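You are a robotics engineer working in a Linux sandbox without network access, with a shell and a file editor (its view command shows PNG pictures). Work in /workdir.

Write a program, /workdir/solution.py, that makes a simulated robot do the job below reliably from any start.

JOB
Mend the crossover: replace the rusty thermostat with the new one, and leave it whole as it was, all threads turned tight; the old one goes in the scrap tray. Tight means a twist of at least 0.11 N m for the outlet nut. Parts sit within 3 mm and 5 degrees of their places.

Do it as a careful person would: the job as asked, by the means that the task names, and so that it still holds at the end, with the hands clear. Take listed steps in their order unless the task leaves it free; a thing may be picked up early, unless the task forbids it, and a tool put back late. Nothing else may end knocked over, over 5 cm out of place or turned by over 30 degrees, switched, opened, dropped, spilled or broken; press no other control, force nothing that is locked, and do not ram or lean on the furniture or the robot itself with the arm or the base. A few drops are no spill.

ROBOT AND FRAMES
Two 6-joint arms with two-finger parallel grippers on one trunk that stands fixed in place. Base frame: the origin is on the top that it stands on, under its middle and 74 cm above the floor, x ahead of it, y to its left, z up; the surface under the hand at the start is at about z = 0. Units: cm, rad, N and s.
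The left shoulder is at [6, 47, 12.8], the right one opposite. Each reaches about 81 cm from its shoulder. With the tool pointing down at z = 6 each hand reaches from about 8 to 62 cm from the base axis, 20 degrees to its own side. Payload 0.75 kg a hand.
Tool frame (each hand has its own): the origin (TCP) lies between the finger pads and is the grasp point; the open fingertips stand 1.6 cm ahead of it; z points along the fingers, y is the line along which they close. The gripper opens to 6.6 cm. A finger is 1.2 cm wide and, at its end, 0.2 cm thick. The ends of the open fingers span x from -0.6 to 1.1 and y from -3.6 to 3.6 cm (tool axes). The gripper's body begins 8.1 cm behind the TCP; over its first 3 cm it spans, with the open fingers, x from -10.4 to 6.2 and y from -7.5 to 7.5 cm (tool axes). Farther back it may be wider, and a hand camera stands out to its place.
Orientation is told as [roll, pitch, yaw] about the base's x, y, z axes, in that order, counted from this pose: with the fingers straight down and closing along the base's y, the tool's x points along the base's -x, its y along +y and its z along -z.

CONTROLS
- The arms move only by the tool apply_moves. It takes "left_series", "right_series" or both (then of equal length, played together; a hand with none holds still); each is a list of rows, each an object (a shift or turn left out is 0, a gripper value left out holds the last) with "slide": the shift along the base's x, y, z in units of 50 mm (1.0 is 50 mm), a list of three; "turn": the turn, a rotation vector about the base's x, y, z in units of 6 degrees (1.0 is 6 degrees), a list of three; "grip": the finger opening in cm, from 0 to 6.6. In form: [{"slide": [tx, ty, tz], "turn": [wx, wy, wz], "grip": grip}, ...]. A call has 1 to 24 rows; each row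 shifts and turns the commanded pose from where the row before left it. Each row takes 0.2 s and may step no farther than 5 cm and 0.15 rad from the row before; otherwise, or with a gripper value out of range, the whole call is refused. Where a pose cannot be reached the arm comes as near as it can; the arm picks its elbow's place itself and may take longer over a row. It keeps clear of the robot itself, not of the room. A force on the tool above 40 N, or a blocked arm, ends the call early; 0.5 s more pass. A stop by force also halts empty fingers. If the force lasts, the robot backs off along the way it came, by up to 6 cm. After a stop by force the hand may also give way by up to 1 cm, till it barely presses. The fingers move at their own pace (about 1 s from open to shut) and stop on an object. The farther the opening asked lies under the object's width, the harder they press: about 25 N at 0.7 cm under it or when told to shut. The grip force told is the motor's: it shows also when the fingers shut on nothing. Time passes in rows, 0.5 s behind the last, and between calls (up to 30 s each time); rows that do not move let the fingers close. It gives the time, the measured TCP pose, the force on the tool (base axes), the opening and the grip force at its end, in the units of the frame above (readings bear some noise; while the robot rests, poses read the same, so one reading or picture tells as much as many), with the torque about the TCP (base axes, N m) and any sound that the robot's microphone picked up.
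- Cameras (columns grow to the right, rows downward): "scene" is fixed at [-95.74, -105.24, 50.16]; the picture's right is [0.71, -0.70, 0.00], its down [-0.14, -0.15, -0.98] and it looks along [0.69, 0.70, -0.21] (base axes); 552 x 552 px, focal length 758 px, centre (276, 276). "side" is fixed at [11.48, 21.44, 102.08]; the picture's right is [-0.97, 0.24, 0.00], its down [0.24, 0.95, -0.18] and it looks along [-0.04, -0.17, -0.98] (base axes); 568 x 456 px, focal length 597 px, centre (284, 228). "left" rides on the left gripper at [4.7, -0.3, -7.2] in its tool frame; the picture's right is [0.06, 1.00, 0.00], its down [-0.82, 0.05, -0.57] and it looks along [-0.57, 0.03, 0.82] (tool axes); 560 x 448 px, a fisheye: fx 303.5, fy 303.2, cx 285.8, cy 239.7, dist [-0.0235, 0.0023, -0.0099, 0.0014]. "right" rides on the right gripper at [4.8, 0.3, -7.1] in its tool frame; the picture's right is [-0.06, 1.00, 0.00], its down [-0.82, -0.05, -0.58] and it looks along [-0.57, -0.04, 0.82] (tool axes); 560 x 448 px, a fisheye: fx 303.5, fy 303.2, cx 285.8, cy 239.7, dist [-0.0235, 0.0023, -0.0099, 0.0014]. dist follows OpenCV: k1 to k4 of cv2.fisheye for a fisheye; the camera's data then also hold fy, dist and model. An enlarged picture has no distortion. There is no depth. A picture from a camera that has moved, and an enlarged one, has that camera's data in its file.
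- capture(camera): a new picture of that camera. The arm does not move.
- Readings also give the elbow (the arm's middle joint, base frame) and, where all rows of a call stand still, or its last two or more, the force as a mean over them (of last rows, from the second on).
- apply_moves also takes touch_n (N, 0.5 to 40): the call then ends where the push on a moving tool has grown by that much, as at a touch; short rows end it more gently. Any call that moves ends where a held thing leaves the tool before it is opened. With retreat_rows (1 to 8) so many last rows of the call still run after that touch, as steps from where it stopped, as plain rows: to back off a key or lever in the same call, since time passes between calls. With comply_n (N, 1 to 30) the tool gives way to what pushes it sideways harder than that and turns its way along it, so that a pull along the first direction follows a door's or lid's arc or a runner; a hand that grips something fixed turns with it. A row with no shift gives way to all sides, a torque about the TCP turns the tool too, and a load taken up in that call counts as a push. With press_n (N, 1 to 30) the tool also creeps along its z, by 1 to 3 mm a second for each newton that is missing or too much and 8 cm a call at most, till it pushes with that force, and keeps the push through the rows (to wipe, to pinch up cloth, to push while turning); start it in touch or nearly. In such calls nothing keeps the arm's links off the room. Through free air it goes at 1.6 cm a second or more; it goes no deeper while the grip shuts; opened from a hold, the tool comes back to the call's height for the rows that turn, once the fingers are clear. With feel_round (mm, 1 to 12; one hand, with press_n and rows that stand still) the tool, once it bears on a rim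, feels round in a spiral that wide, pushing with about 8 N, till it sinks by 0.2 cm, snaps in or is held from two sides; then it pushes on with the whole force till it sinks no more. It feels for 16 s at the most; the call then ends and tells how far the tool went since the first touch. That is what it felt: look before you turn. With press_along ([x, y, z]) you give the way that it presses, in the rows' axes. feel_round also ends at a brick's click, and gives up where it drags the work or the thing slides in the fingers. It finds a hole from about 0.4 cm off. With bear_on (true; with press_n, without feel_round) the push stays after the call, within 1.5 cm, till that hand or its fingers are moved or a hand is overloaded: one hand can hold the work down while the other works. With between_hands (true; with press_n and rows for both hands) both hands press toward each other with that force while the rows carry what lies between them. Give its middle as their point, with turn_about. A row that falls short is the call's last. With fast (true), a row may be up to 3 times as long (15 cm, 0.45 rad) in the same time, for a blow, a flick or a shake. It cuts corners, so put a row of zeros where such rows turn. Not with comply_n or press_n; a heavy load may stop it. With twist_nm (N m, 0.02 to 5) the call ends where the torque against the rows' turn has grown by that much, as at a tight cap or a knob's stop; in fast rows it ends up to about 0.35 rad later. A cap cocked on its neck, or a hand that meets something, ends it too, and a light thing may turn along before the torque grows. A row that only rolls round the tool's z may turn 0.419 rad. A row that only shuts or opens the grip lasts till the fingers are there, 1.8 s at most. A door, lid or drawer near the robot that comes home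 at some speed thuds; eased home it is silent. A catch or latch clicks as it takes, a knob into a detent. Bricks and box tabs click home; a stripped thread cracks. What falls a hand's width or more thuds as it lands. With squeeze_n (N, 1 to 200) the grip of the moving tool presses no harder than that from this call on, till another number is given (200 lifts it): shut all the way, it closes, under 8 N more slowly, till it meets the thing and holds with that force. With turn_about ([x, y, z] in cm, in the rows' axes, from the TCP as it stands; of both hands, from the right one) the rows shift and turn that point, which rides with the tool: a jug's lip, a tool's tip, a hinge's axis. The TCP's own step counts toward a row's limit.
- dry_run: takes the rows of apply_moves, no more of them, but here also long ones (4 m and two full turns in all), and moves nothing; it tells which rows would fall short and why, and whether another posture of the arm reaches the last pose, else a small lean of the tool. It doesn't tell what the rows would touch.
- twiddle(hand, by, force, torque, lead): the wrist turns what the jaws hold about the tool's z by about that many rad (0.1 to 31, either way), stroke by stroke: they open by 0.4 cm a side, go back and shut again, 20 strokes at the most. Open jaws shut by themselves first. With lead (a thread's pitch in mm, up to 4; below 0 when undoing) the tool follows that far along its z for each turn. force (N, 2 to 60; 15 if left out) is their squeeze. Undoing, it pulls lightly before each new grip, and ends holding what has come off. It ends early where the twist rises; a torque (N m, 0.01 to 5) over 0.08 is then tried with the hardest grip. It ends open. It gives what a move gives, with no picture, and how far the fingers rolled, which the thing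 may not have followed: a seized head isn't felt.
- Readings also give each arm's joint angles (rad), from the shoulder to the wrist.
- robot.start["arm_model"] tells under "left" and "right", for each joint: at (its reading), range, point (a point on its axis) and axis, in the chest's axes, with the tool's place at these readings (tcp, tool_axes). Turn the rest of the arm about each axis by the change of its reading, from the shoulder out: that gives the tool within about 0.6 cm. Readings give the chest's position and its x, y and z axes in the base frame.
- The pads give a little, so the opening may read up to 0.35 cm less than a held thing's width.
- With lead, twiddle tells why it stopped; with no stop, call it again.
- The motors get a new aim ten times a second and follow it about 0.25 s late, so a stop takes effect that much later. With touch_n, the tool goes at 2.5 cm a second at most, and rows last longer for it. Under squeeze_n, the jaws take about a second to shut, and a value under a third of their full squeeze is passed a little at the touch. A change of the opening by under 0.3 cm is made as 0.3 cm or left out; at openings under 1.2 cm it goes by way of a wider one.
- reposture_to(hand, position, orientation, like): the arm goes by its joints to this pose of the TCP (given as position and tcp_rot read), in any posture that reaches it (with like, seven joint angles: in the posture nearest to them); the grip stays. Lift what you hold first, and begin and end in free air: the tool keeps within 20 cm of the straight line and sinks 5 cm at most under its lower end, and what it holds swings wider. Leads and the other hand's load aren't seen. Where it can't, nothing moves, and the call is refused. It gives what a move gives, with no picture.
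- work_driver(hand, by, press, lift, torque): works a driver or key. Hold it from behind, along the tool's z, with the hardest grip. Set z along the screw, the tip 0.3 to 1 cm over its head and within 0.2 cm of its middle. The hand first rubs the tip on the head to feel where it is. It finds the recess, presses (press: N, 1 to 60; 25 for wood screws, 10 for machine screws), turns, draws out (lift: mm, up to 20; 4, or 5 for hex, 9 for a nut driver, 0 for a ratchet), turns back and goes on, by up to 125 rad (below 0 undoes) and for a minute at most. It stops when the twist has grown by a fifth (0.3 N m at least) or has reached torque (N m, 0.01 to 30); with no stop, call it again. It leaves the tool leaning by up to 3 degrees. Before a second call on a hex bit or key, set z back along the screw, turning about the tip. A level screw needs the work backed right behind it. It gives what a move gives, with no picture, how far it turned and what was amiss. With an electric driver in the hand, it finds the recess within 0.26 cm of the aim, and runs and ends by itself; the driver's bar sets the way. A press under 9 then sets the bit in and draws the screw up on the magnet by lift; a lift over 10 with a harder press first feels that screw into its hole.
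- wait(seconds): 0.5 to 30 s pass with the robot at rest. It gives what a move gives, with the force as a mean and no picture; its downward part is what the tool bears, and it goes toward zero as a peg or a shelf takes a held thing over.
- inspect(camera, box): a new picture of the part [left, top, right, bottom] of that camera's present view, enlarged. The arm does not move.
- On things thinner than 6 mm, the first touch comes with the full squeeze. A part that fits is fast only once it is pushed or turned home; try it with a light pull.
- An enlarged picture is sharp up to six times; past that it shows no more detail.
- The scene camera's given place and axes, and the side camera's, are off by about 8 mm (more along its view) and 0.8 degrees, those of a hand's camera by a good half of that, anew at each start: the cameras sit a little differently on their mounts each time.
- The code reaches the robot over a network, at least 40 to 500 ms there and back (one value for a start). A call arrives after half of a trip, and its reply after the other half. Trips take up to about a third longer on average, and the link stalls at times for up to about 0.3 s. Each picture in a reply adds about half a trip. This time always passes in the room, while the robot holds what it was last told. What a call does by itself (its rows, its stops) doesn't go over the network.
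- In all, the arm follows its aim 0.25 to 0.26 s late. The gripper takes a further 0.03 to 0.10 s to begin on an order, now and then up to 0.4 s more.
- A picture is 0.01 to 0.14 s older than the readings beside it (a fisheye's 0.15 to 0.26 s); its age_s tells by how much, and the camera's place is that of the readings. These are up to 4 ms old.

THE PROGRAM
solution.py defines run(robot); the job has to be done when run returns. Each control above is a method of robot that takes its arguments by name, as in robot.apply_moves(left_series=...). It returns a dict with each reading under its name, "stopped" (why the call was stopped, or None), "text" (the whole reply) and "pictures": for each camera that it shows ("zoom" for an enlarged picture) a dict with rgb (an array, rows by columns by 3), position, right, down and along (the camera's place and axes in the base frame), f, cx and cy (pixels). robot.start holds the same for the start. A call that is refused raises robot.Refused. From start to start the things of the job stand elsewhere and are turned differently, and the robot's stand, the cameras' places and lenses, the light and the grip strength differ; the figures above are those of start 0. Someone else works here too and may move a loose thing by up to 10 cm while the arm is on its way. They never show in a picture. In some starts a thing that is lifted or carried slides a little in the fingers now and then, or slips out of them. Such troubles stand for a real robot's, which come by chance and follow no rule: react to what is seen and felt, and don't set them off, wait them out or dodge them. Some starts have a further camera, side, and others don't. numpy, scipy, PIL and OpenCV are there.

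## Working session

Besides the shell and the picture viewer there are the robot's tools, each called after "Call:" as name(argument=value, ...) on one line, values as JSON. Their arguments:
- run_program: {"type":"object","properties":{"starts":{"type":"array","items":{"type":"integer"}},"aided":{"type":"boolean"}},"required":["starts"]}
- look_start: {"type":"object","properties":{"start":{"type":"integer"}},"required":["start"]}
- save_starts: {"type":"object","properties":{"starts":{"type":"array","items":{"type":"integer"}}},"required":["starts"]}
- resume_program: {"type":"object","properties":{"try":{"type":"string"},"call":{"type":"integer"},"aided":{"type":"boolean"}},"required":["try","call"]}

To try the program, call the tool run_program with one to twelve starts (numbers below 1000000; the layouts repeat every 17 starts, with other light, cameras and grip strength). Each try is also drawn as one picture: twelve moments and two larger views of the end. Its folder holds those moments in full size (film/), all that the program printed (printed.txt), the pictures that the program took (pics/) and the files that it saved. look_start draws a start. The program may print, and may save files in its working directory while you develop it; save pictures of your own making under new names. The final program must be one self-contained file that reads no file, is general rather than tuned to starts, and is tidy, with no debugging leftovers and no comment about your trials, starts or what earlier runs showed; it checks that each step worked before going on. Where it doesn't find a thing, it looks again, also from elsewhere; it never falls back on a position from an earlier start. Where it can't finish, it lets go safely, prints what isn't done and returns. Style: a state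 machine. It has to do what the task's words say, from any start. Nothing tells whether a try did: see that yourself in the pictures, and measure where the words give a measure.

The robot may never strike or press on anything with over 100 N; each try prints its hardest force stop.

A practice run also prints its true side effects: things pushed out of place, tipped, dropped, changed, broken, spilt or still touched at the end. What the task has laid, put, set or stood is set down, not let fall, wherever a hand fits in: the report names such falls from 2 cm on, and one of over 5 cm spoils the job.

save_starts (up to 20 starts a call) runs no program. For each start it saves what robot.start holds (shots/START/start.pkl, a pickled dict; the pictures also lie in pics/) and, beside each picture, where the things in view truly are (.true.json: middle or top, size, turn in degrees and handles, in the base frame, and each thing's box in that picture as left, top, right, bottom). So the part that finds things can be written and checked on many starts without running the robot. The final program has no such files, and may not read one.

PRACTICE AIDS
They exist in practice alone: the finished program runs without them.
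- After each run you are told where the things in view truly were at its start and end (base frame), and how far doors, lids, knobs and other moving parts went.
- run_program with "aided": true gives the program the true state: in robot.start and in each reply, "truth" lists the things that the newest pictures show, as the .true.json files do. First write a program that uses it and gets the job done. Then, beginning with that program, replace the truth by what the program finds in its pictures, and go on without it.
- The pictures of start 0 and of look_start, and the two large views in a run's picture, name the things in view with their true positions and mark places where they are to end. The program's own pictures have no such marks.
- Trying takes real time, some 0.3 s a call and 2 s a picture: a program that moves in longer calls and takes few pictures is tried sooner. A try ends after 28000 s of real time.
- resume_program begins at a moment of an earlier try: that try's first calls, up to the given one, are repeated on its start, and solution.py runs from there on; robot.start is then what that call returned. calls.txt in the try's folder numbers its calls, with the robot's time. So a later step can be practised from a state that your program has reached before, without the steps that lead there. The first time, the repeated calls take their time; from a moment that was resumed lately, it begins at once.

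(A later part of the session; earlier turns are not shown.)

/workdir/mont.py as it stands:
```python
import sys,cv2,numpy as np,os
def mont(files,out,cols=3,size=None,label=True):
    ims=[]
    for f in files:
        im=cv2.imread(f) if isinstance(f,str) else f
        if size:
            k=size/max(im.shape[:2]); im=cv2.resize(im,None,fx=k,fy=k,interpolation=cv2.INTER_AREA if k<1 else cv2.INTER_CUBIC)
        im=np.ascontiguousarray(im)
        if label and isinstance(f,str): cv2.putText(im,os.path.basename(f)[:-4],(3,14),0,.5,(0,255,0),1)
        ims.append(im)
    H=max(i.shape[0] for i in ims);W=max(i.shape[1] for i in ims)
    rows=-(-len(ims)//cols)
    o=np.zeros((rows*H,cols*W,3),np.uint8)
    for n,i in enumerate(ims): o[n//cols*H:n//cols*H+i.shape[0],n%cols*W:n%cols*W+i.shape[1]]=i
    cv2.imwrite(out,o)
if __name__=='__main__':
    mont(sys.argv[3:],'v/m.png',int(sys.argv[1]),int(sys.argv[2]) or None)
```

```bash
cd /workdir; d=$(ls -d runs/* | tail -1); cat $d/dev.txt | cut -c1-330; python3 mont.py 3 450 $(ls $d/pics/*.png | grep -v side | grep -v scene | grep -v right| tail -6)
```

```text
[3 6s] True [ 0.079 -0.099  0.346  0.002 -0.003  0.004]
[5 10s] True [-0.21   0.173 -0.053  0.004  0.001 -0.   ]
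[7 13s] fix True innov [ 0.08 -0.22  0.17 -0.04 -0.68  0.19] res [-0. -0. -0. -0. -0. -0.] tip [-14.06   0.57  21.05] axis [-0.3 -0.5]
[9 16s] fix True innov [ 0.01 -0.05 -0.13 -0.13 -0.09 -0.05] res [ 0.    0.01 -0.   -0.04 -0.03 -0.01] tip [-6.16  0.28 17.87] axis [-0.6  0.4]
[12 22s] fix True innov [-1.14 -0.53 -0.13  1.71  1.84 -1.27] res [-0.   -0.01 -0.02 -0.    0.01 -0.02] tip [12.79 -1.49 21.06] axis [-1.2  1.6]
[14 24s] fix True innov [ 0.11 -0.08 -0.08  0.    0.12 -0.02] res [ 0.01 -0.   -0.    0.01  0.03  0.  ] tip [ 5.62 -1.45 17.81] axis [0.4 0.3]
[17 32s] fix True innov [ 0.05  0.04  0.03  0.01 -0.1  -0.06] res [ 0.    0.   -0.   -0.01 -0.   -0.01] tip [-5.68  0.01 16.01] axis [-0.9  0.3]
[19 34s] fix True innov [-0.02  0.    0.05  0.07 -0.03 -0.03] res [-0.   -0.    0.    0.03  0.01 -0.  ] tip [-5.77  0.08 11.15] axis [-0.5  0.5]
[21 36s] fix True innov [ 0.    0.01  0.05  0.02 -0.03  0.  ] res [-0.    0.    0.01  0.    0.01  0.  ] tip [-5.62 -0.04 10.03] axis [0.2 0.2]
[23 38s] fix True innov [-0.    0.03 -0.01 -0.    0.03  0.02] res [-0.    0.02 -0.   -0.01  0.02  0.  ] tip [-5.6  -0.01  9.68] axis [-0.2  0.2]
[25 40s] fix True innov [-0.02 -0.03 -0.09 -0.08  0.02 -0.  ] res [-0.    0.   -0.01 -0.04 -0.06 -0.  ] tip [-5.65  0.04  8.51] axis [ 0.  -0.1]
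[25 40s]  tip [-5.65  0.04  8.52] axis [-0.  -0.1] yaw 120.0 w 2.44 0.1 F [0.3, -3.0, 5.5] Tq [ 0.33 -0.01 -0.03]
[25 40s] KEEP nut
[26 42s]  tip [-5.65  0.04  8.46] axis [-0.  -0.3] yaw 120.0 w 1.44 13.4 F [-0.2, -0.4, 4.2] Tq [0.16 0.15 0.03]
[27 42s] fix True innov [ 0.03 -0.01  0.01  0.01 -0.11 -0.01] res [ 0.02  0.   -0.    0.01 -0.06  0.  ] tip [-5.62  0.03  8.48] axis [ 0.1 -0.3]
[29 68s] STOP twiddle the arm has no room for the strokes
[29 68s]   TEXT fingers rolled: -0.768
[29 68s]   TEXT strokes: 4
[29 68s] 33.63967823982239 tip [-5.83 -0.09  8.65] axis [-0.7  0. ] yaw -175.4 w 1.24 19.8 F [-1.3, 1.6, 0.1] Tq [ 0.08 -0.16 -0.09]
[30 68s] fix True innov [ 0.    0.08 -0.07  0.12  0.33  0.24] res [ 0.01  0.   -0.01  0.07  0.21  0.09] tip [-5.84 -0.01  8.57] axis [-1.1  0.1]
[31 68s] [{'name': 'outlet nut', 'centre': [16.6, 1.8, 8.4], 'size': [1.6, 1.6, 1.1], 'yaw': -51.0, 'tilt': 0, 'foot_top_z': [7.9, 9.0]}, {'name': 'outlet nut', 'centre': [17.4, -9.4, 8.4], 'size': [1.6, 1.6, 1.1], 'yaw': -86.0, 'tilt': 0, 'foot_top_z': [7.9, 9.0]}]
```

```bash
cd /workdir && ls && ls src dev runs && cat src/a_geom.py src/b_parts.py
```

```text
__pycache__
dev
mont.py
pics
runs
shots
solution.py
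src
start0
v
dev:
__pycache__
calib.py
core.py
exp.py
fit1.pkl
fit1.py
fit2.pkl
fit2.py
fit3.pkl
fit3.py
fit4.py
mini.py
rec.py
shapes.py
state_nut.pkl
t.py
t2.pkl
t2.py
t3.py
t4.py
t5.py
t6.py

runs:
002_start1
003_start0
004_start15
004_start7
004_start8
005_start14
005_start15
005_start2
007_start14
007_start15
008_start14
008_start15
009_start15
009_start2
010_start15

src:
a_geom.py
b_parts.py
c_vision.py
d_arm.py
import time

import cv2
import numpy as np
from scipy.spatial import ConvexHull
from scipy.spatial.transform import Rotation

X, Y, Z = np.eye(3)
DEG = np.pi / 180


# ---------------------------------------------------------------- poses (4 x 4, cm)

def unit(v):
    v = np.asarray(v, float)
    return v / np.maximum(np.linalg.norm(v, axis=-1, keepdims=True), 1e-12)


def norm(v):
    return float(np.linalg.norm(v))


def rot(vector):
    return Rotation.from_rotvec(np.array(vector, float)).as_matrix()


def rotvec(matrix):
    return Rotation.from_matrix(matrix[:3, :3]).as_rotvec()


def pose(p=(0, 0, 0), R=np.eye(3)):
    T = np.eye(4)
    T[:3, :3], T[:3, 3] = R, p
    return T


def inv(T):
    return pose(-T[:3, :3].T @ T[:3, 3], T[:3, :3].T)


def apply(T, points):
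    return np.asarray(points, float) @ T[:3, :3].T + T[:3, 3]


def nudged(T, step):
    """T shifted by step[:3] and turned about its own origin by step[3:], in the outer frame's axes."""
    return pose(T[:3, 3] + step[:3], rot(step[3:]) @ T[:3, :3])


def between(A, B):
    """The step that takes A to B."""
    return np.r_[B[:3, 3] - A[:3, 3], rotvec(B[:3, :3] @ A[:3, :3].T)]


def raised(T, dz):
    return pose(T[:3, 3] + dz * Z, T[:3, :3])


def heading(T):
    return float(np.arctan2(T[1, 0], T[0, 0]))


def tilt(T):
    return float(np.arccos(np.clip(T[2, 2], -1, 1)))


def wrap(angle, period=2 * np.pi):
    return (angle + period / 2) % period - period / 2


# ---------------------------------------------------------------- shapes

def circle(r, z, x=0.0, y=0.0, n=32):
    a = np.arange(n) * 2 * np.pi / n
    r *= 1 + (np.pi / n) ** 2 / 3 * (n > 8)
    return np.c_[x + r * np.cos(a), y + r * np.sin(a), np.full(n, float(z))]


def lathe(profile, x=0.0, y=0.0, n=32):
    return np.vstack([circle(r, z, x, y, n) for r, z in profile])


def box(xs, ys, zs):
    return np.array([[x, y, z] for x in xs for y in ys for z in zs], float)


class Solid:
    """A convex piece of a part. Its outline shows against other stuff; its sharp edges may show, too."""

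    def __init__(self, points, stuff, creases=False, shown=True):
        self.points, self.stuff, self.shown = np.asarray(points, float), stuff, shown
        hull = ConvexHull(self.points)
        self.planes = np.unique(hull.equations.round(5), axis=0)
        self.middle = (self.points.min(0) + self.points.max(0)) / 2
        self.radius = np.linalg.norm(self.points - self.middle, axis=1).max()
        face, k = np.nonzero(hull.neighbors > np.arange(len(hull.simplices))[:, None])
        n1, n2 = hull.equations[face, :3], hull.equations[hull.neighbors[face, k], :3]
        bend = (n1 * n2).sum(1)
        real = bend < 0.99999
        self.ends = np.c_[hull.simplices[face, (k + 1) % 3], hull.simplices[face, (k + 2) % 3]][real]
        self.n1, self.n2, self.sharp = n1[real], n2[real], (bend[real] < 0.8) & creases

    def edges(self, eye):
        """Ends of the edges seen from eye, the way outward from each, and whether it is an outline."""
        to_eye = eye - self.points[self.ends[:, 0]]
        front1, front2 = (self.n1 * to_eye).sum(1) > 0, (self.n2 * to_eye).sum(1) > 0
        outline = front1 != front2
        keep = outline | (self.sharp & front1)
        ends = self.ends[keep]
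        return ends, self.points[ends[:, 0]] - self.points.mean(0), outline[keep]

    def hides(self, eye, points, margin=-0.02):
        rays = points - eye
        hidden = np.zeros(len(points), bool)
        near = np.linalg.norm(np.cross(unit(rays), self.middle - eye), axis=1) < self.radius + max(margin, 0)
        if near.any():
            rate = rays[near] @ self.planes[:, :3].T
            rate[np.abs(rate) < 1e-9] = 1e-9
            t = (margin - self.planes[:, 3] - self.planes[:, :3] @ eye) / rate
            hidden[near] = np.where(rate < 0, t, 0).max(1).clip(0) < np.where(rate > 0, t, 1).min(1).clip(None, 1)
        return hidden


class Rim:
    """A closed line on a part's surface, such as the mouth of a hole; it is seen from the side that it faces."""
    shown = True

    def __init__(self, points, stuff=None, facing=Z):
        self.points, self.stuff, self.facing = np.asarray(points, float), stuff, np.asarray(facing, float)

    def edges(self, eye):
        i = np.arange(len(self.points))
        i = i[unit(eye - self.points) @ self.facing > 0.15]
        return np.c_[i, (i + 1) % len(self.points)], self.points.mean(0) - self.points[i], np.ones(len(i), bool)

    def hides(self, eye, points, margin=0.0):
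        return np.zeros(len(points), bool)


# ---------------------------------------------------------------- the parts
# The work frame lies on the bench under the bore: x runs through the studs, y the way the spout leans.

STUD_X, FACE_Z, SEAT_Z = 5.6, 7.0, 8.3
HERE = np.eye(4)


def flange(bottom, top):
    return np.vstack([lathe([(r, bottom), (r, top - 0.08), (r - 0.08, top)], x, 0, n)
                      for r, x, n in ((3.49, 0, 48), (1.19, STUD_X, 24), (1.19, -STUD_X, 24))])


def crossover_shape():
    def bolt(x, y, z):
        return Solid(lathe([(0.48, z), (0.48, z + 0.25), (0.39, z + 0.32)], x, y, 16), "metal")

    shape = [Solid(box((-16, 16), (-5, 6.97), (0, 1.0)), "wood"),
             Solid(lathe([(2.72, 1), (2.72, 5.9)]), "metal"), Solid(flange(5.8, FACE_Z), "metal")]
    for side in (-1, 1):
        foot = [lathe([(1.39, 1), (1.39, 2.06)], side * x, y, 24) for x in (11.46, 13.38) for y in (-1.2, 3.98)]
        section = circle(1.55, 0, n=24)[:, [2, 0, 1]]
        shape += [Solid(np.vstack(foot), "metal"),
                  Solid(lathe([(2.09, 2), (2.09, 4.5), (1.5, 5.35)], side * 12.41, 1.4), "metal"),
                  Solid(np.vstack([section + [0, 0.12, 3.74], section + [side * 12.41, 1.4, 3.91]]), "metal", shown=False),
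                  bolt(side * 6.91, -3.86, 1.02), bolt(side * 6.91, 5.82, 1.02),
                  bolt(side * 12.42, -1.52, 2.06), bolt(side * 12.42, 4.47, 2.06)]
    return shape


SPOUT = pose((0, 0.04, 3.085), rot(-X * 0.619))
CROSSOVER = crossover_shape()
OUTLET = [Solid(flange(0, 1.28), "black"),
          Solid(lathe([(2.45, 1.2), (2.45, 3.19), (2.28, 3.7), (1.9, 4.25)]), "black"),
          Solid(apply(SPOUT, lathe([(1.64, 0), (1.64, 5.66)])), "black"),
          Solid(apply(SPOUT, lathe([(1.71, 5.13), (1.71, 5.33)])), "black")]
NUT = [Solid(lathe([(0.845, 0), (0.845, 0.13)]), "brass"),
       Solid(lathe([(0.765, 0.08), (0.765, 1.1)], n=6), "brass", creases=True), Rim(circle(0.395, 1.1), "brass")]


def finger_shape(side):
    def section(z, grown=0.0):
        up = (TIP_Z - z) / 5.225
        return box((TIP_X - 0.5 - 1.87 * up - grown, TIP_X + 0.5 + 1.01 * up + grown),
                   side * np.array([0.527 * up - 0.008 - grown, 0.165 + 2.396 * up + grown]), [z])

    return [Solid(np.vstack([section(TIP_Z), section(-2.6)]), "black"),
            Solid(np.vstack([section(-2.4, 0.05), section(-4.6, 0.6), section(-4.6, 0.6) - 3.5 * Z]), "black", shown=False)]


TIP_X, TIP_Z = 0.35, 1.6
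FINGERS = {side: finger_shape(side) for side in (-1, 1)}
```

```bash
cd /workdir && cat src/c_vision.py
```

```text
# ---------------------------------------------------------------- pictures

def ramp(value, zero, one):
    return np.clip((value - zero) / (one - zero), 0, 1)


class View:
    """One picture: its lens, and how much each pixel looks like each kind of stuff."""

    def __init__(self, picture):
        self.rgb = np.asarray(picture["rgb"], np.float32)
        self.size = np.array(self.rgb.shape[1::-1])
        self.focal = np.array([picture["f"], picture.get("fy", picture["f"])], float)
        self.centre = np.array([picture["cx"], picture["cy"]]) - 0.5
        self.dist = picture.get("dist") if picture.get("model") == "fisheye" else None
        axes = np.c_[picture["right"], picture["down"], picture["along"]]
        self.told = pose(picture["position"], Rotation.from_matrix(axes).as_matrix())
        self.sharp = cv2.GaussianBlur(self.rgb, (0, 0), 0.8)
        self.stuff = self.classify(cv2.GaussianBlur(self.rgb, (0, 0), 1.0))
        self.blurred = {}

    @staticmethod
    def classify(rgb):
        r, g, b = np.log(rgb + 8).transpose(2, 0, 1)
        bright = rgb.max(2)
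        grey = ramp(np.abs(r - b), 0.34, 0.17)
        return {None: np.zeros_like(r),
                "bench": ramp(b - r, 0.15, 0.32),
                "wood": ramp(r - b, 0.08, 0.26) * ramp(g - b, 0.75, 0.55) * ramp(r - g, 0.5, 0.35),
                "brass": ramp(g - b, 0.35, 0.7) * ramp(r - g, 0.62, 0.47),
                "red": ramp(r - g, 0.3, 0.55) * ramp((r - g) - (g - b), 0.1, 0.3),
                "rust": ramp(r - b, 0.2, 0.4) * ramp((r - g) - (g - b), 0.4, 0.2),
                "black": ramp(bright, 135, 85) * ramp(np.abs(r - b), 0.45, 0.28),
                "metal": ramp(bright, 60, 110) * grey}

    def bent(self, angle):
        return 1 + sum(k * angle ** (2 * i + 2) for i, k in enumerate(self.dist))

    def project(self, points):
        """Pixels of points given in the camera's frame."""
        if self.dist is None:
            return points[:, :2] / np.maximum(points[:, 2:], 1e-3) * self.focal + self.centre
        aside = np.linalg.norm(points[:, :2], axis=1) + 1e-9
        angle = np.arctan2(aside, points[:, 2])
        return points[:, :2] * (angle * self.bent(np.minimum(angle, 1.1)) / aside)[:, None] * self.focal + self.centre

    def rays(self, pixels):
        flat = (np.atleast_2d(pixels) - self.centre) / self.focal
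        if self.dist is None:
            return unit(np.c_[flat, np.ones(len(flat))])
        angle = radius = np.linalg.norm(flat, axis=1) + 1e-9
        for _ in range(6):
            angle = radius / self.bent(np.minimum(angle, 1.1))
        return np.c_[flat * (np.sin(angle) / radius)[:, None], np.cos(angle)]

    def holds(self, pixels, border=5):
        inside = ((pixels > border) & (pixels < self.size - 1 - border)).all(1)
        if self.dist is not None:
            inside &= np.linalg.norm((pixels - self.centre) / self.focal, axis=1) < 0.99
        return inside

    def layers(self, stuff, scale):
        """Colour and likeness to the stuff, blurred over scale pixels."""
        if (stuff, scale) not in self.blurred:
            stack = np.dstack([self.sharp, self.stuff[stuff]]).astype(np.float32)
            self.blurred[stuff, scale] = cv2.GaussianBlur(stack, (0, 0), 0.7 * scale) if scale > 1 else stack
        return self.blurred[stuff, scale]

    def read(self, stuff, scale, pixels):
        pixels = pixels.astype(np.float32)
        return cv2.remap(self.layers(stuff, scale), pixels[..., 0], pixels[..., 1], cv2.INTER_LINEAR,
                         borderMode=cv2.BORDER_REPLICATE)


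# ---------------------------------------------------------------- fitting shapes to pictures

def hidden(blockers, points):
    """Which points of the camera's frame lie behind blockers: (shape, pose in that frame, margin)."""
    covered = np.zeros(len(points), bool)
    for shape, T, margin in blockers:
        back = inv(T)
        local = apply(back, points)
        for solid in shape:
            covered |= solid.hides(back[:3, 3], local, margin)
    return covered


class Marks:
    """Points along the edges that a picture should show, with their normals and how they move with the unknowns."""

    def __init__(self, sight, x, count):
        self.view = view = sight.view
        T = sight.place(x)
        runs, stuffs = [], []
        for index, (shape, at) in enumerate(sight.parts):
            eye = inv(T @ at)[:3, 3]
            for solid in shape:
                if solid.shown:
                    ends, outward, outline = solid.edges(eye)
                    runs.append(np.c_[apply(at, solid.points[ends[:, 0]]), apply(at, solid.points[ends[:, 1]]),
                                      outward @ at[:3, :3].T, np.full(len(ends), index)])
                    stuffs += [solid.stuff if edge else None for edge in outline]
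        runs = np.vstack(runs)
        length = view.focal[0] * np.linalg.norm(unit(apply(T, runs[:, :3])) - unit(apply(T, runs[:, 3:6])), axis=1)
        total = np.cumsum(length)
        along = np.arange(1.0, total[-1], max(2.0, total[-1] / (3 * count)))
        i = np.searchsorted(total, along)
        tangent = runs[i, 3:6] - runs[i, :3]
        points = runs[i, 3:6] - tangent * ((total[i] - along) / length[i])[:, None]
        seen = apply(T, points)
        keep = np.nonzero(view.holds(view.project(seen)) & (seen[:, 2] > 1))[0]
        own = [(shape, T @ at, -0.02) for shape, at in sight.parts]
        keep = keep[~hidden(own + list(sight.blockers), seen[keep])]
        self.length = len(keep) * total[-1] / max(len(along), 1)
        if len(keep) > count:
            keep = keep[np.linspace(0, len(keep) - 1, count).astype(int)]
        i, points, tangent = i[keep], points[keep], tangent[keep]
        self.part = runs[i, 9].astype(int)
        self.pixels = view.project(seen[keep])
        self.tangent = unit(view.project(apply(T, points + 0.01 * unit(tangent))) - self.pixels)
        self.normal = self.tangent[:, ::-1] * [-1, 1]
        outward = view.project(apply(T, points + 0.01 * unit(runs[i, 6:9]))) - self.pixels
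        self.normal *= np.where((self.normal * outward).sum(1) < 0, -1, 1)[:, None]
        self.motion = np.stack([view.project(apply(sight.place(x + 1e-3 * e), points)) - self.pixels
                                for e in np.eye(len(x))], 2) / 1e-3
        self.across = np.einsum("nd,ndk->nk", self.normal, self.motion)
        names = [stuffs[k] for k in i]
        self.groups = {name: np.array([n == name for n in names]) for name in dict.fromkeys(names)}

    def likeness(self, steps, scale):
        """For each trial step of the unknowns, summed over the marks: how well the picture bears them out."""
        total = np.zeros(len(steps))
        for stuff, group in self.groups.items():
            at = self.pixels[group] + np.einsum("ndk,mk->mnd", self.motion[group], steps, optimize=True)
            out = self.normal[group] * (scale + 0.5)
            change = self.view.read(stuff, scale, at - out) - self.view.read(stuff, scale, at + out)
            contrast = np.abs(change[..., :3]).sum(2)
            total += (contrast / (contrast + 60) + change[..., 3]).sum(1)
        return total

    def edges(self, reach):
        """How far along its normal each mark finds its edge, and how clear that edge is (0 to 1)."""
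        offsets = np.arange(-reach - 2, reach + 2.1, 0.5)
        found, clear = np.zeros((2, len(self.pixels)))
        for stuff, group in self.groups.items():
            line = self.pixels[group, None] + self.normal[group, None] * offsets[:, None]
            profile = sum(self.view.read(stuff, 1, line + aside * self.tangent[group, None]) for aside in (-1.5, 0, 1.5)) / 3
            slope = np.linalg.norm(profile[:, 4:, :3] - profile[:, :-4, :3], axis=2) / 2
            before, here, after = slope[:, 1:-3], slope[:, 2:-2], slope[:, 3:-1]
            leaves = np.clip(0.3 + profile[:, :-8, 3] - profile[:, 8:, 3], 0.1, 1)
            worth = (here > before) * (here >= after) * np.sqrt(np.maximum(here - 2.5, 0)) * leaves
            worth = worth * np.exp(-2 * (offsets[4:-4] / reach) ** 2)
            best = np.arange(len(worth)), worth.argmax(1)
            curve = np.minimum(before[best] - 2 * here[best] + after[best], -1e-6)
            found[group] = offsets[4:-4][best[1]] + np.clip(0.25 * (before[best] - after[best]) / curve, -0.5, 0.5)
            clear[group] = (worth[best] > 0) * ramp(here[best], 2.5, 8)
        return found, clear


class Sight:
    """Parts, each (shape, pose), riding on a frame that place(x) sets before the camera of a view."""

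    def __init__(self, view, parts, place, blockers=()):
        self.view, self.parts, self.place, self.blockers = view, parts, place, blockers


class Fit:
    """Finds the unknowns x, each expected to be about 0 +- 1, for which the sights match their pictures."""

    def __init__(self, sights, unknowns, seed=0):
        self.sights, self.x = sights, np.zeros(unknowns)
        self.random = np.random.default_rng(seed)
        self.spread, self.match, self.likeness, self.length = np.eye(unknowns), 0.0, 0.0, 0.0

    def marks(self, count):
        every = [Marks(sight, self.x, max(count // len(self.sights), 40)) for sight in self.sights]
        return [marks for marks in every if len(marks.pixels)]

    def seek(self, trials=500):
        """A random search that narrows down on ever sharper pictures."""
        root = 1.3 * np.eye(len(self.x))
        for _ in range(8):
            every = self.marks(160)
            if not every:
                break
            across = np.vstack([marks.across for marks in every])
            blur = np.sqrt(((across @ root) ** 2).sum(1).mean())
            if blur < 1.5:
                break
            scale = int(2 ** np.clip(np.round(np.log2(blur / 4)), 0, 3))
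            steps = self.random.standard_normal((trials, len(self.x))) @ root.T
            steps[0] = 0
            worth = sum(marks.likeness(steps, scale) for marks in every) / len(across)
            elite = steps[np.argsort(0.004 * ((self.x + steps) ** 2).sum(1) - worth)[:trials // 25]]
            self.x = self.x + elite[0]
            scatter = elite - elite.mean(0)
            root = np.linalg.cholesky(0.7 * scatter.T @ scatter / len(elite) + 0.06 * root @ root.T)
        return self

    def polish(self, reaches=(6, 4, 2.5, 2), count=500):
        """Robust least squares on the distances to the nearest edges."""
        for reach in reaches:
            every = self.marks(count)
            if not every:
                return self
            across = np.vstack([marks.across for marks in every])
            found, clear = np.hstack([marks.edges(reach) for marks in every])
            step = np.zeros(len(self.x))
            for tolerance in np.maximum(reach * np.array([0.5, 0.35, 0.25, 0.25]), 0.7):
                weight = clear / (1 + ((found - across @ step) / tolerance) ** 2) ** 2
                sureness = across.T @ (across * weight[:, None]) + np.eye(len(step))
                step = np.linalg.solve(sureness, across.T @ (weight * found) - self.x)
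            self.x = self.x + step
        self.spread = np.linalg.inv(sureness)
        self.hits = clear * ramp(np.abs(found - across @ step), 1.6, 0.8)
        self.part = np.concatenate([marks.part for marks in every])
        self.match = float(self.hits.mean())
        self.likeness = float(sum(marks.likeness(step[None], 2)[0] for marks in every) / len(found))
        self.length = sum(marks.length for marks in every)
        return self
```

```bash
cd /workdir && cat src/d_arm.py && cat solution.py
```

```text
# ---------------------------------------------------------------- one arm and its camera

JOINTS = [0, 1, 3, 4, 5, 6]
DOWN = np.diag([-1.0, 1.0, -1.0])
TIP = pose((0, 0, TIP_Z))
OPEN = 6.6


class Trouble(Exception):
    """A step did not work; the state machine looks again and decides how to go on."""


def hand_at(tip, yaw, pitch=0.0):
    """The tool pose whose axis passes the fingertips at tip; its camera looks along yaw, and down by pitch more."""
    return pose(tip, rot(Z * yaw) @ rot(Y * pitch) @ DOWN) @ inv(TIP)


def tip_of(T):
    return apply(T, TIP[:3, 3])


class Arm:
    """Moves a hand in the work frame.

    The joints read wrongly by degrees and stick by friction. A Kalman filter, fed by sights of the crossover,
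    learns where the hand truly is; its state is the work's place (6), the joints' offsets (6), their sag (6)
    and what their coarse readings leave out (6). Each joint's aim is led by its friction.
    """

    def __init__(self, robot, name):
        self.robot, self.name = robot, name
        self.side = 1 if name == "left" else -1
        model = robot.start["arm_model"][name]
        chest = pose(robot.start["chest position"], np.array(robot.start["chest axes"]).T)
        self.zero, self.limits = np.array(model["at"])[JOINTS], np.array(model["range"])[JOINTS]
        self.axes = unit(np.array(model["axis"])[JOINTS] @ chest[:3, :3].T)
        self.pivots = apply(chest, np.array(model["point"])[JOINTS])
        self.flange = chest @ pose(model["tcp"], Rotation.from_matrix(np.array(model["tool_axes"]).T).as_matrix())
        self.lead = np.zeros(6)
        self.work = np.eye(4)
        self.errors = np.zeros(24)
        self.doubt = np.diag(np.r_[2, 2, 0.6, 0.003, 0.003, 0.06, 0.02, 0.02, 0.03, 0.04, 0.05, 0.06,
                                   [0.02] * 6, [5e-4] * 6] ** 2)
        self.note(robot.start)
        self.told_mount = inv(self.chain(self.q)[0]) @ View(robot.start["pictures"][name]).told
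        self.mount = self.told_mount

    def note(self, reply):
        q = np.array(reply[self.name + "_joint angles"])[JOINTS]
        moved = np.abs(q - getattr(self, "q", q))
        for j in np.nonzero(moved > 0.0011)[0]:
            self.errors[18 + j] = self.doubt[18 + j] = self.doubt[:, 18 + j] = 0
            self.doubt[18 + j, 18 + j] = 5e-4 ** 2
            self.doubt[6 + j, 6 + j] += 0.002 ** 2 * moved[j]
        self.q = q
        self.width, self.squeeze = reply[self.name + "_grip_width"], reply[self.name + "_grasp_force"]
        self.torque = np.array(reply[self.name + "_ft_torque"])
        self.stopped = reply["stopped"]
        return reply

    # ---- kinematics

    def chain(self, q):
        """The tool's pose in the base frame and its Jacobian."""
        T, axes, pivots = np.eye(4), np.empty((6, 3)), np.empty((6, 3))
        for j, R in enumerate(rot(self.axes * (q - self.zero)[:, None])):
            axes[j], pivots[j] = T[:3, :3] @ self.axes[j], apply(T, self.pivots[j])
            T = T @ pose(self.pivots[j] - R @ self.pivots[j], R)
        T = T @ self.flange
        return T, np.r_[np.cross(axes, T[:3, 3] - pivots).T, axes.T]

    def true(self, q):
        """The tool's true pose in the work frame at these readings, its Jacobian, and the joints' loads."""
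        T, J = self.chain(q)
        load = -(J[2] + np.cross(J[3:].T, T[:3, :3] @ [-1, 0, -11])[:, 2]) / 40
        T, J = self.chain(q + self.errors[6:12] + self.errors[12:18] * load + self.errors[18:])
        base = self.base
        return base @ T, np.r_[base[:3, :3] @ J[:3], base[:3, :3] @ J[3:]], load

    @property
    def base(self):
        """The base frame in the work frame."""
        return nudged(HERE, self.errors[:6]) @ inv(self.work)

    @property
    def pose(self):
        return self.true(self.q)[0]

    def solve(self, target, q=None):
        """The readings at which the tool is truly at target, or None."""
        if q is None:
            aim = inv(self.base) @ target
            swing = -self.side * np.arctan2(aim[1, 3] - self.pivots[0, 1], aim[0, 3] - self.pivots[0, 0])
            q = np.array([swing, 0, 1.5, 0, 1.6, wrap(swing + self.side * heading(aim[:3, :3] @ DOWN))])
        for _ in range(40):
            T, J, _ = self.true(q)
            miss = between(T, target)
            if norm(miss * [1, 1, 1, 20, 20, 20]) < 2e-3:
                free = (q > self.limits[:, 0] + [0.05, 0.05, 0.3, 0.05, 0.05, 0.03]) & (q < self.limits[:, 1] - 0.03)
                return q if free.all() else None
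            step = np.linalg.solve(J.T @ J + 1e-6 * np.eye(6), J.T @ miss)
            q = q + step * min(1, 0.4 / np.abs(step).max())
        return None

    # ---- moving

    def friction(self, q):
        """How far each joint trails its aim while it moves."""
        reach = norm((self.chain(q)[0][:3, 3] - self.pivots[0])[:2])
        return np.array([0.19, 0.15 + 0.024 * reach, 0.38, 0.18, 0.18, 0.24]) * DEG

    def send(self, aims, grip=None, rest=1, **options):
        """Plays joint aims, the first being the present one."""
        poses = [self.chain(q)[0] for q in aims]
        steps = [between(a, b) for a, b in zip(poses, poses[1:])] + [np.zeros(6)] * rest
        rows = [{"slide": (s[:3] / 5).round(5).tolist(), "turn": (s[3:] / (6 * DEG)).round(5).tolist()} for s in steps]
        if grip is not None:
            rows[0]["grip"] = float(grip)
        for first in range(0, len(rows), 24):
            self.note(self.robot.apply_moves(**{self.name + "_series": rows[first:first + 24]}, **options))
            if self.stopped:
                self.lead[:] = 0
                raise Trouble(self.stopped)

    def follow(self, path, pace=1.0, **options):
        """Takes the joints through the readings in path; a joint that is to move gets its slack taken up first."""
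        aims, last, lead = [self.q + self.lead], self.q.copy(), self.lead.copy()
        here = self.q
        for q in path:
            moves = np.abs(q - last) > 0.0006
            last = np.where(moves, q, last)
            new_lead = np.where(moves, np.sign(q - here) * self.friction(q), lead)
            stops = [here + new_lead] * bool(np.abs(new_lead - lead).max() > DEG) + [last + new_lead]
            for aim in stops:
                turn = np.abs(aim - aims[-1])
                step = between(self.chain(aims[-1])[0], self.chain(aim)[0])
                rows = max(norm(step[:3]) / (2.6 * pace), turn[:3].max() / 0.075,
                           norm(step[3:]) / (0.14 if turn[:5].any() else 0.4 * pace))
                aims += list(np.linspace(aims[-1], aim, int(np.ceil(rows)) + 1)[1:])
            here, lead = last, new_lead
        before = self.q
        self.send(aims, **options)
        band = self.friction(self.q)
        slid = (np.abs(self.q - before) > 0.01) & (np.sign(self.q - before) == np.sign(lead))
        self.lead = np.where(slid, lead, np.clip(aims[-1] - self.q, -band, band))

    def move(self, *targets, pace=1.0, **options):
        """Straight lines through the targets."""
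        path, q, here = [], self.q, self.pose
        for target in targets:
            step = between(here, target)
            count = int(np.ceil(max(norm(step[:3]) / (2.3 * pace), norm(step[3:]) / 0.125, 1e-6)))
            for k in range(1, count + 1):
                q = self.solve(nudged(here, step * k / count), q)
                if q is None:
                    raise Trouble("a pose is out of the %s arm's reach" % self.name)
                path.append(q)
            here = target
        self.follow(path, pace, **options)

    def grip(self, width, force=200):
        self.send([self.q], grip=width, squeeze_n=force)

    def rest(self):
        self.note(self.robot.wait(seconds=0.5))

    # ---- seeing

    def look(self):
        """A picture from the hand's camera, once the arm has come to rest."""
        for _ in range(4):
            time.sleep(0.3)
            view = View(self.robot.capture(camera=self.name)["pictures"][self.name])
            if norm(view.told[:3, 3] - (self.chain(self.q)[0] @ self.told_mount)[:3, 3]) < 0.16:
                break
            self.rest()
        return view

    def fingers(self):
        return [(FINGERS[side], pose((0, side * self.width / 2, 0))) for side in (-1, 1)]

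    def blockers(self):
        return [(shape, inv(self.mount) @ at, 0.06) for shape, at in self.fingers()]

    def find_mount(self, shots):
        """Where the camera sits, from pictures of the hand's own fingers: (view, fingers)."""
        scale = np.repeat([0.4, 0.005], 3)
        sights = [Sight(view, fingers, lambda x: inv(nudged(self.told_mount, scale * x))) for view, fingers in shots]
        fit = max((Fit(sights, 6, seed).seek().polish() for seed in range(3)), key=lambda f: f.match)
        self.mount = nudged(self.told_mount, scale * fit.x)
        return fit.match > 0.85

    def locate(self, view, parts, blockers=()):
        """Fits the crossover and what sits on it to a view. Returns the camera's pose, and whether it was seen."""
        T, J, load = self.true(self.q)
        shift = np.eye(6)
        shift[:3, 3:] = np.cross(np.eye(3), T[:3, 3] - self.errors[:3]).T
        H = np.c_[shift, J, J * load, J]
        expected = H @ self.doubt @ H.T
        root = np.linalg.cholesky(expected + np.diag(np.repeat([0.15, 0.008], 3) ** 2))
        sight = Sight(view, parts, lambda x: inv(nudged(T, root @ x) @ self.mount), self.blockers() + list(blockers))
        for seed in range(3):
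            fit = Fit([sight], 6, seed).seek().polish()
            if fit.match > 0.62 or fit.length < 300:
                break
        if fit.match <= 0.62 or fit.length < 300:
            return T @ self.mount, False
        noise = root @ fit.spread @ root.T + np.diag(np.repeat([0.01, 0.0008], 3) ** 2)
        gain = self.doubt @ H.T @ np.linalg.inv(expected + noise)
        self.errors = self.errors + gain @ (root @ fit.x)
        self.doubt = self.doubt - gain @ H @ self.doubt
        return nudged(T, root @ fit.x) @ self.mount, True
import sys; sys.path.insert(0,'/workdir/dev')
from exp import *
def run(robot):
    st=robot.start; robot=Rec(robot); arms=setup(robot); a=arms['left']; sx=-5.6; yaw=90*DEG
    a.move(hand_at((sx,0,17),yaw),grip=2.4); fix(robot,a)
    yaw=120*DEG
    for z in (11,10,9.8):
        a.move(hand_at((sx,0,z),yaw),pace=.5); fix(robot,a)
    a.move(hand_at((sx,0,8.65),yaw),pace=.2); fix(robot,a); show(robot,a)
    keep(robot,arms,st,'nut')
    a.grip(0,15); show(robot,a); fix(robot,a); side(robot,st,a,(sx,0,10))
    for i in range(3):
        t=time.time(); r=a.note(robot.twiddle(hand=a.name,by=-20,force=20,lead=-1.25)); show(robot,a,time.time()-t); fix(robot,a); side(robot,st,a,(sx,0,10)); robot.say([x for x in robot.last['truth'] if 'nut' in x['name']])
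        if a.width<1.6: break
```

```bash
cd /workdir && cat dev/core.py dev/rec.py dev/exp.py mont.py
```

```text
import os
os.environ.setdefault('OMP_NUM_THREADS','1'); os.environ.setdefault('OPENBLAS_NUM_THREADS','1')
import glob,sys,pickle,time,json
sys.path.insert(0,'/workdir')
from mont import mont
for _f in sorted(glob.glob('/workdir/src/[a-z]_*.py')): exec(compile(open(_f).read(),_f,'exec'))
np.set_printoptions(precision=3,suppress=True,linewidth=200)
def overlay(fit,k=1,n=700,crop=None):
    out={}
    for m in fit.marks(n*len(fit.sights)):
        if id(m.view) not in out: out[id(m.view)]=cv2.resize(m.view.rgb[:,:,::-1].astype(np.uint8),None,fx=k,fy=k,interpolation=cv2.INTER_CUBIC)
        im=out[id(m.view)]; d,c=m.edges(2)
        for p,g in zip(m.pixels,(np.abs(d)<1.2)&(c>.3)): cv2.circle(im,tuple(np.round(((p+.5)*k-.5)*8).astype(int)),5,(0,255,0) if g else (255,0,255),-1,cv2.LINE_AA,3)
    return list(out.values())
def toolpose(s,h): return pose(s[h+'_position'],Rotation.from_euler('xyz',s[h+'_tcp_rot']).as_matrix()@np.diag([-1.,1,-1]))
def work_true(truth):
    n=[t for t in truth if t['name']=='outlet nut']; c=np.mean([t['centre'] for t in n],0)
    return pose([c[0],c[1],np.mean(n[0]['foot_top_z'])-8.85],rot(Z*n[0]['yaw']*DEG))
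import pickle,time,os
class Rec:
    """dev proxy: records calls"""
    def __init__(s,robot,first=0):
        s.r=robot; s.start=robot.start; s.Refused=robot.Refused; s.n=first; s.f=open('log.pkl','wb'); s.out=open('dev.txt','w'); s.last=dict(robot.start); s.truth={}
        pickle.dump((s.n,'start',{},robot.start),s.f)
    def say(s,*a): print('[%d %.0fs]'%(s.n,s.last.get('t',0)),*a,file=s.out,flush=True)
    def __getattr__(s,name):
        def f(**k):
            r=getattr(s.r,name)(**k); s.n+=1; s.last.update(r)
            pickle.dump((s.n,name,k,r),s.f); s.f.flush()
            if r['stopped']: s.say('STOP',name,r['stopped'])
            for line in r['text'].split('\n'):
                if name not in('capture','inspect') and not line.startswith(('t:','left','right','chest')) and not (r['stopped'] and r['stopped'][:20] in line): s.say('  TEXT',line)
            return r
        return f
def load(d):
    out=[]
    with open(d+'/log.pkl','rb') as f:
        while True:
            try: out.append(pickle.load(f))
            except Exception: return out
def zoom(robot,start,cam,p,r):
    import numpy as np
    c=start['pictures'][cam]; d=np.array(p)-c['position']; z=d@c['along']
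    u=c['cx']+c['f']*(d@c['right'])/z; v=c['cy']+c['f']*(d@c['down'])/z; k=c['f']*r/z
    H,W=c['rgb'].shape[:2]
    return robot.inspect(camera=cam,box=[int(max(0,u-k)),int(max(0,v-k)),int(min(W,u+k)),int(min(H,v+k))])
from core import *
from rec import *
ASM=[(CROSSOVER,HERE),(OUTLET,pose((0,0,7)))]
def setup(robot):
    W=work_true(robot.start['truth']); arms={}
    for h in ('left','right'):
        a=arms[h]=Arm(robot,h); a.work=W
        a.move(a.base@hand_at((22,a.side*28,24),0))
        v=a.look(); robot.say(a.find_mount([(v,a.fingers())]),between(a.told_mount,a.mount))
    for h,a in arms.items():
        for p,yaw in (((W[0,3],W[1,3]+a.side*14,21),-.5*a.side),((W[0,3],W[1,3]+a.side*6,18),0)):
            a.move(a.base@hand_at(p,yaw)); fix(robot,a)
        a.move(a.base@hand_at((22,a.side*28,24),0))
    return arms
def fix(robot,a,parts=ASM,bl=()):
    v=a.look(); P=a.pose; C,ok=a.locate(v,parts,bl); T=C@inv(a.mount)
    robot.say('fix',ok,'innov',(between(P,T)*[1,1,1,57,57,57]).round(2),'res',(between(a.pose,T)*[1,1,1,57,57,57]).round(2),'tip',tip_of(T).round(2),'axis',(T[:2,2]*57).round(1))
    return v,C
def show(robot,a,tag=''):
    T=a.pose; robot.say(tag,'tip',tip_of(T).round(2),'axis',(T[:2,2]*57).round(1),'yaw %.1f'%(heading(T[:3,:3]@DOWN)/DEG),'w',a.width,a.squeeze,'F',robot.last[a.name+'_contact_force'],'Tq',a.torque)
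def side(robot,st,a,p,r=4): zoom(robot,st,'scene',apply(a.work,p),r)
def keep(robot,arms,st,tag):
    for a in arms.values(): a.robot=None
    pickle.dump((robot.n,arms,st),open(f'/workdir/dev/state_{tag}.pkl','wb')); robot.say('KEEP',tag)
    for a in arms.values(): a.robot=robot
def back(robot,tag):
    n,arms,st=pickle.load(open(f'/workdir/dev/state_{tag}.pkl','rb')); robot=Rec(robot,n)
    for a in arms.values(): a.robot=robot
    return robot,arms,st
import sys,cv2,numpy as np,os
def mont(files,out,cols=3,size=None,label=True):
    ims=[]
    for f in files:
        im=cv2.imread(f) if isinstance(f,str) else f
        if size:
            k=size/max(im.shape[:2]); im=cv2.resize(im,None,fx=k,fy=k,interpolation=cv2.INTER_AREA if k<1 else cv2.INTER_CUBIC)
        im=np.ascontiguousarray(im)
        if label and isinstance(f,str): cv2.putText(im,os.path.basename(f)[:-4],(3,14),0,.5,(0,255,0),1)
        ims.append(im)
    H=max(i.shape[0] for i in ims);W=max(i.shape[1] for i in ims)
    rows=-(-len(ims)//cols)
    o=np.zeros((rows*H,cols*W,3),np.uint8)
    for n,i in enumerate(ims): o[n//cols*H:n//cols*H+i.shape[0],n%cols*W:n%cols*W+i.shape[1]]=i
    cv2.imwrite(out,o)
if __name__=='__main__':
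    mont(sys.argv[3:],'v/m.png',int(sys.argv[1]),int(sys.argv[2]) or None)
```

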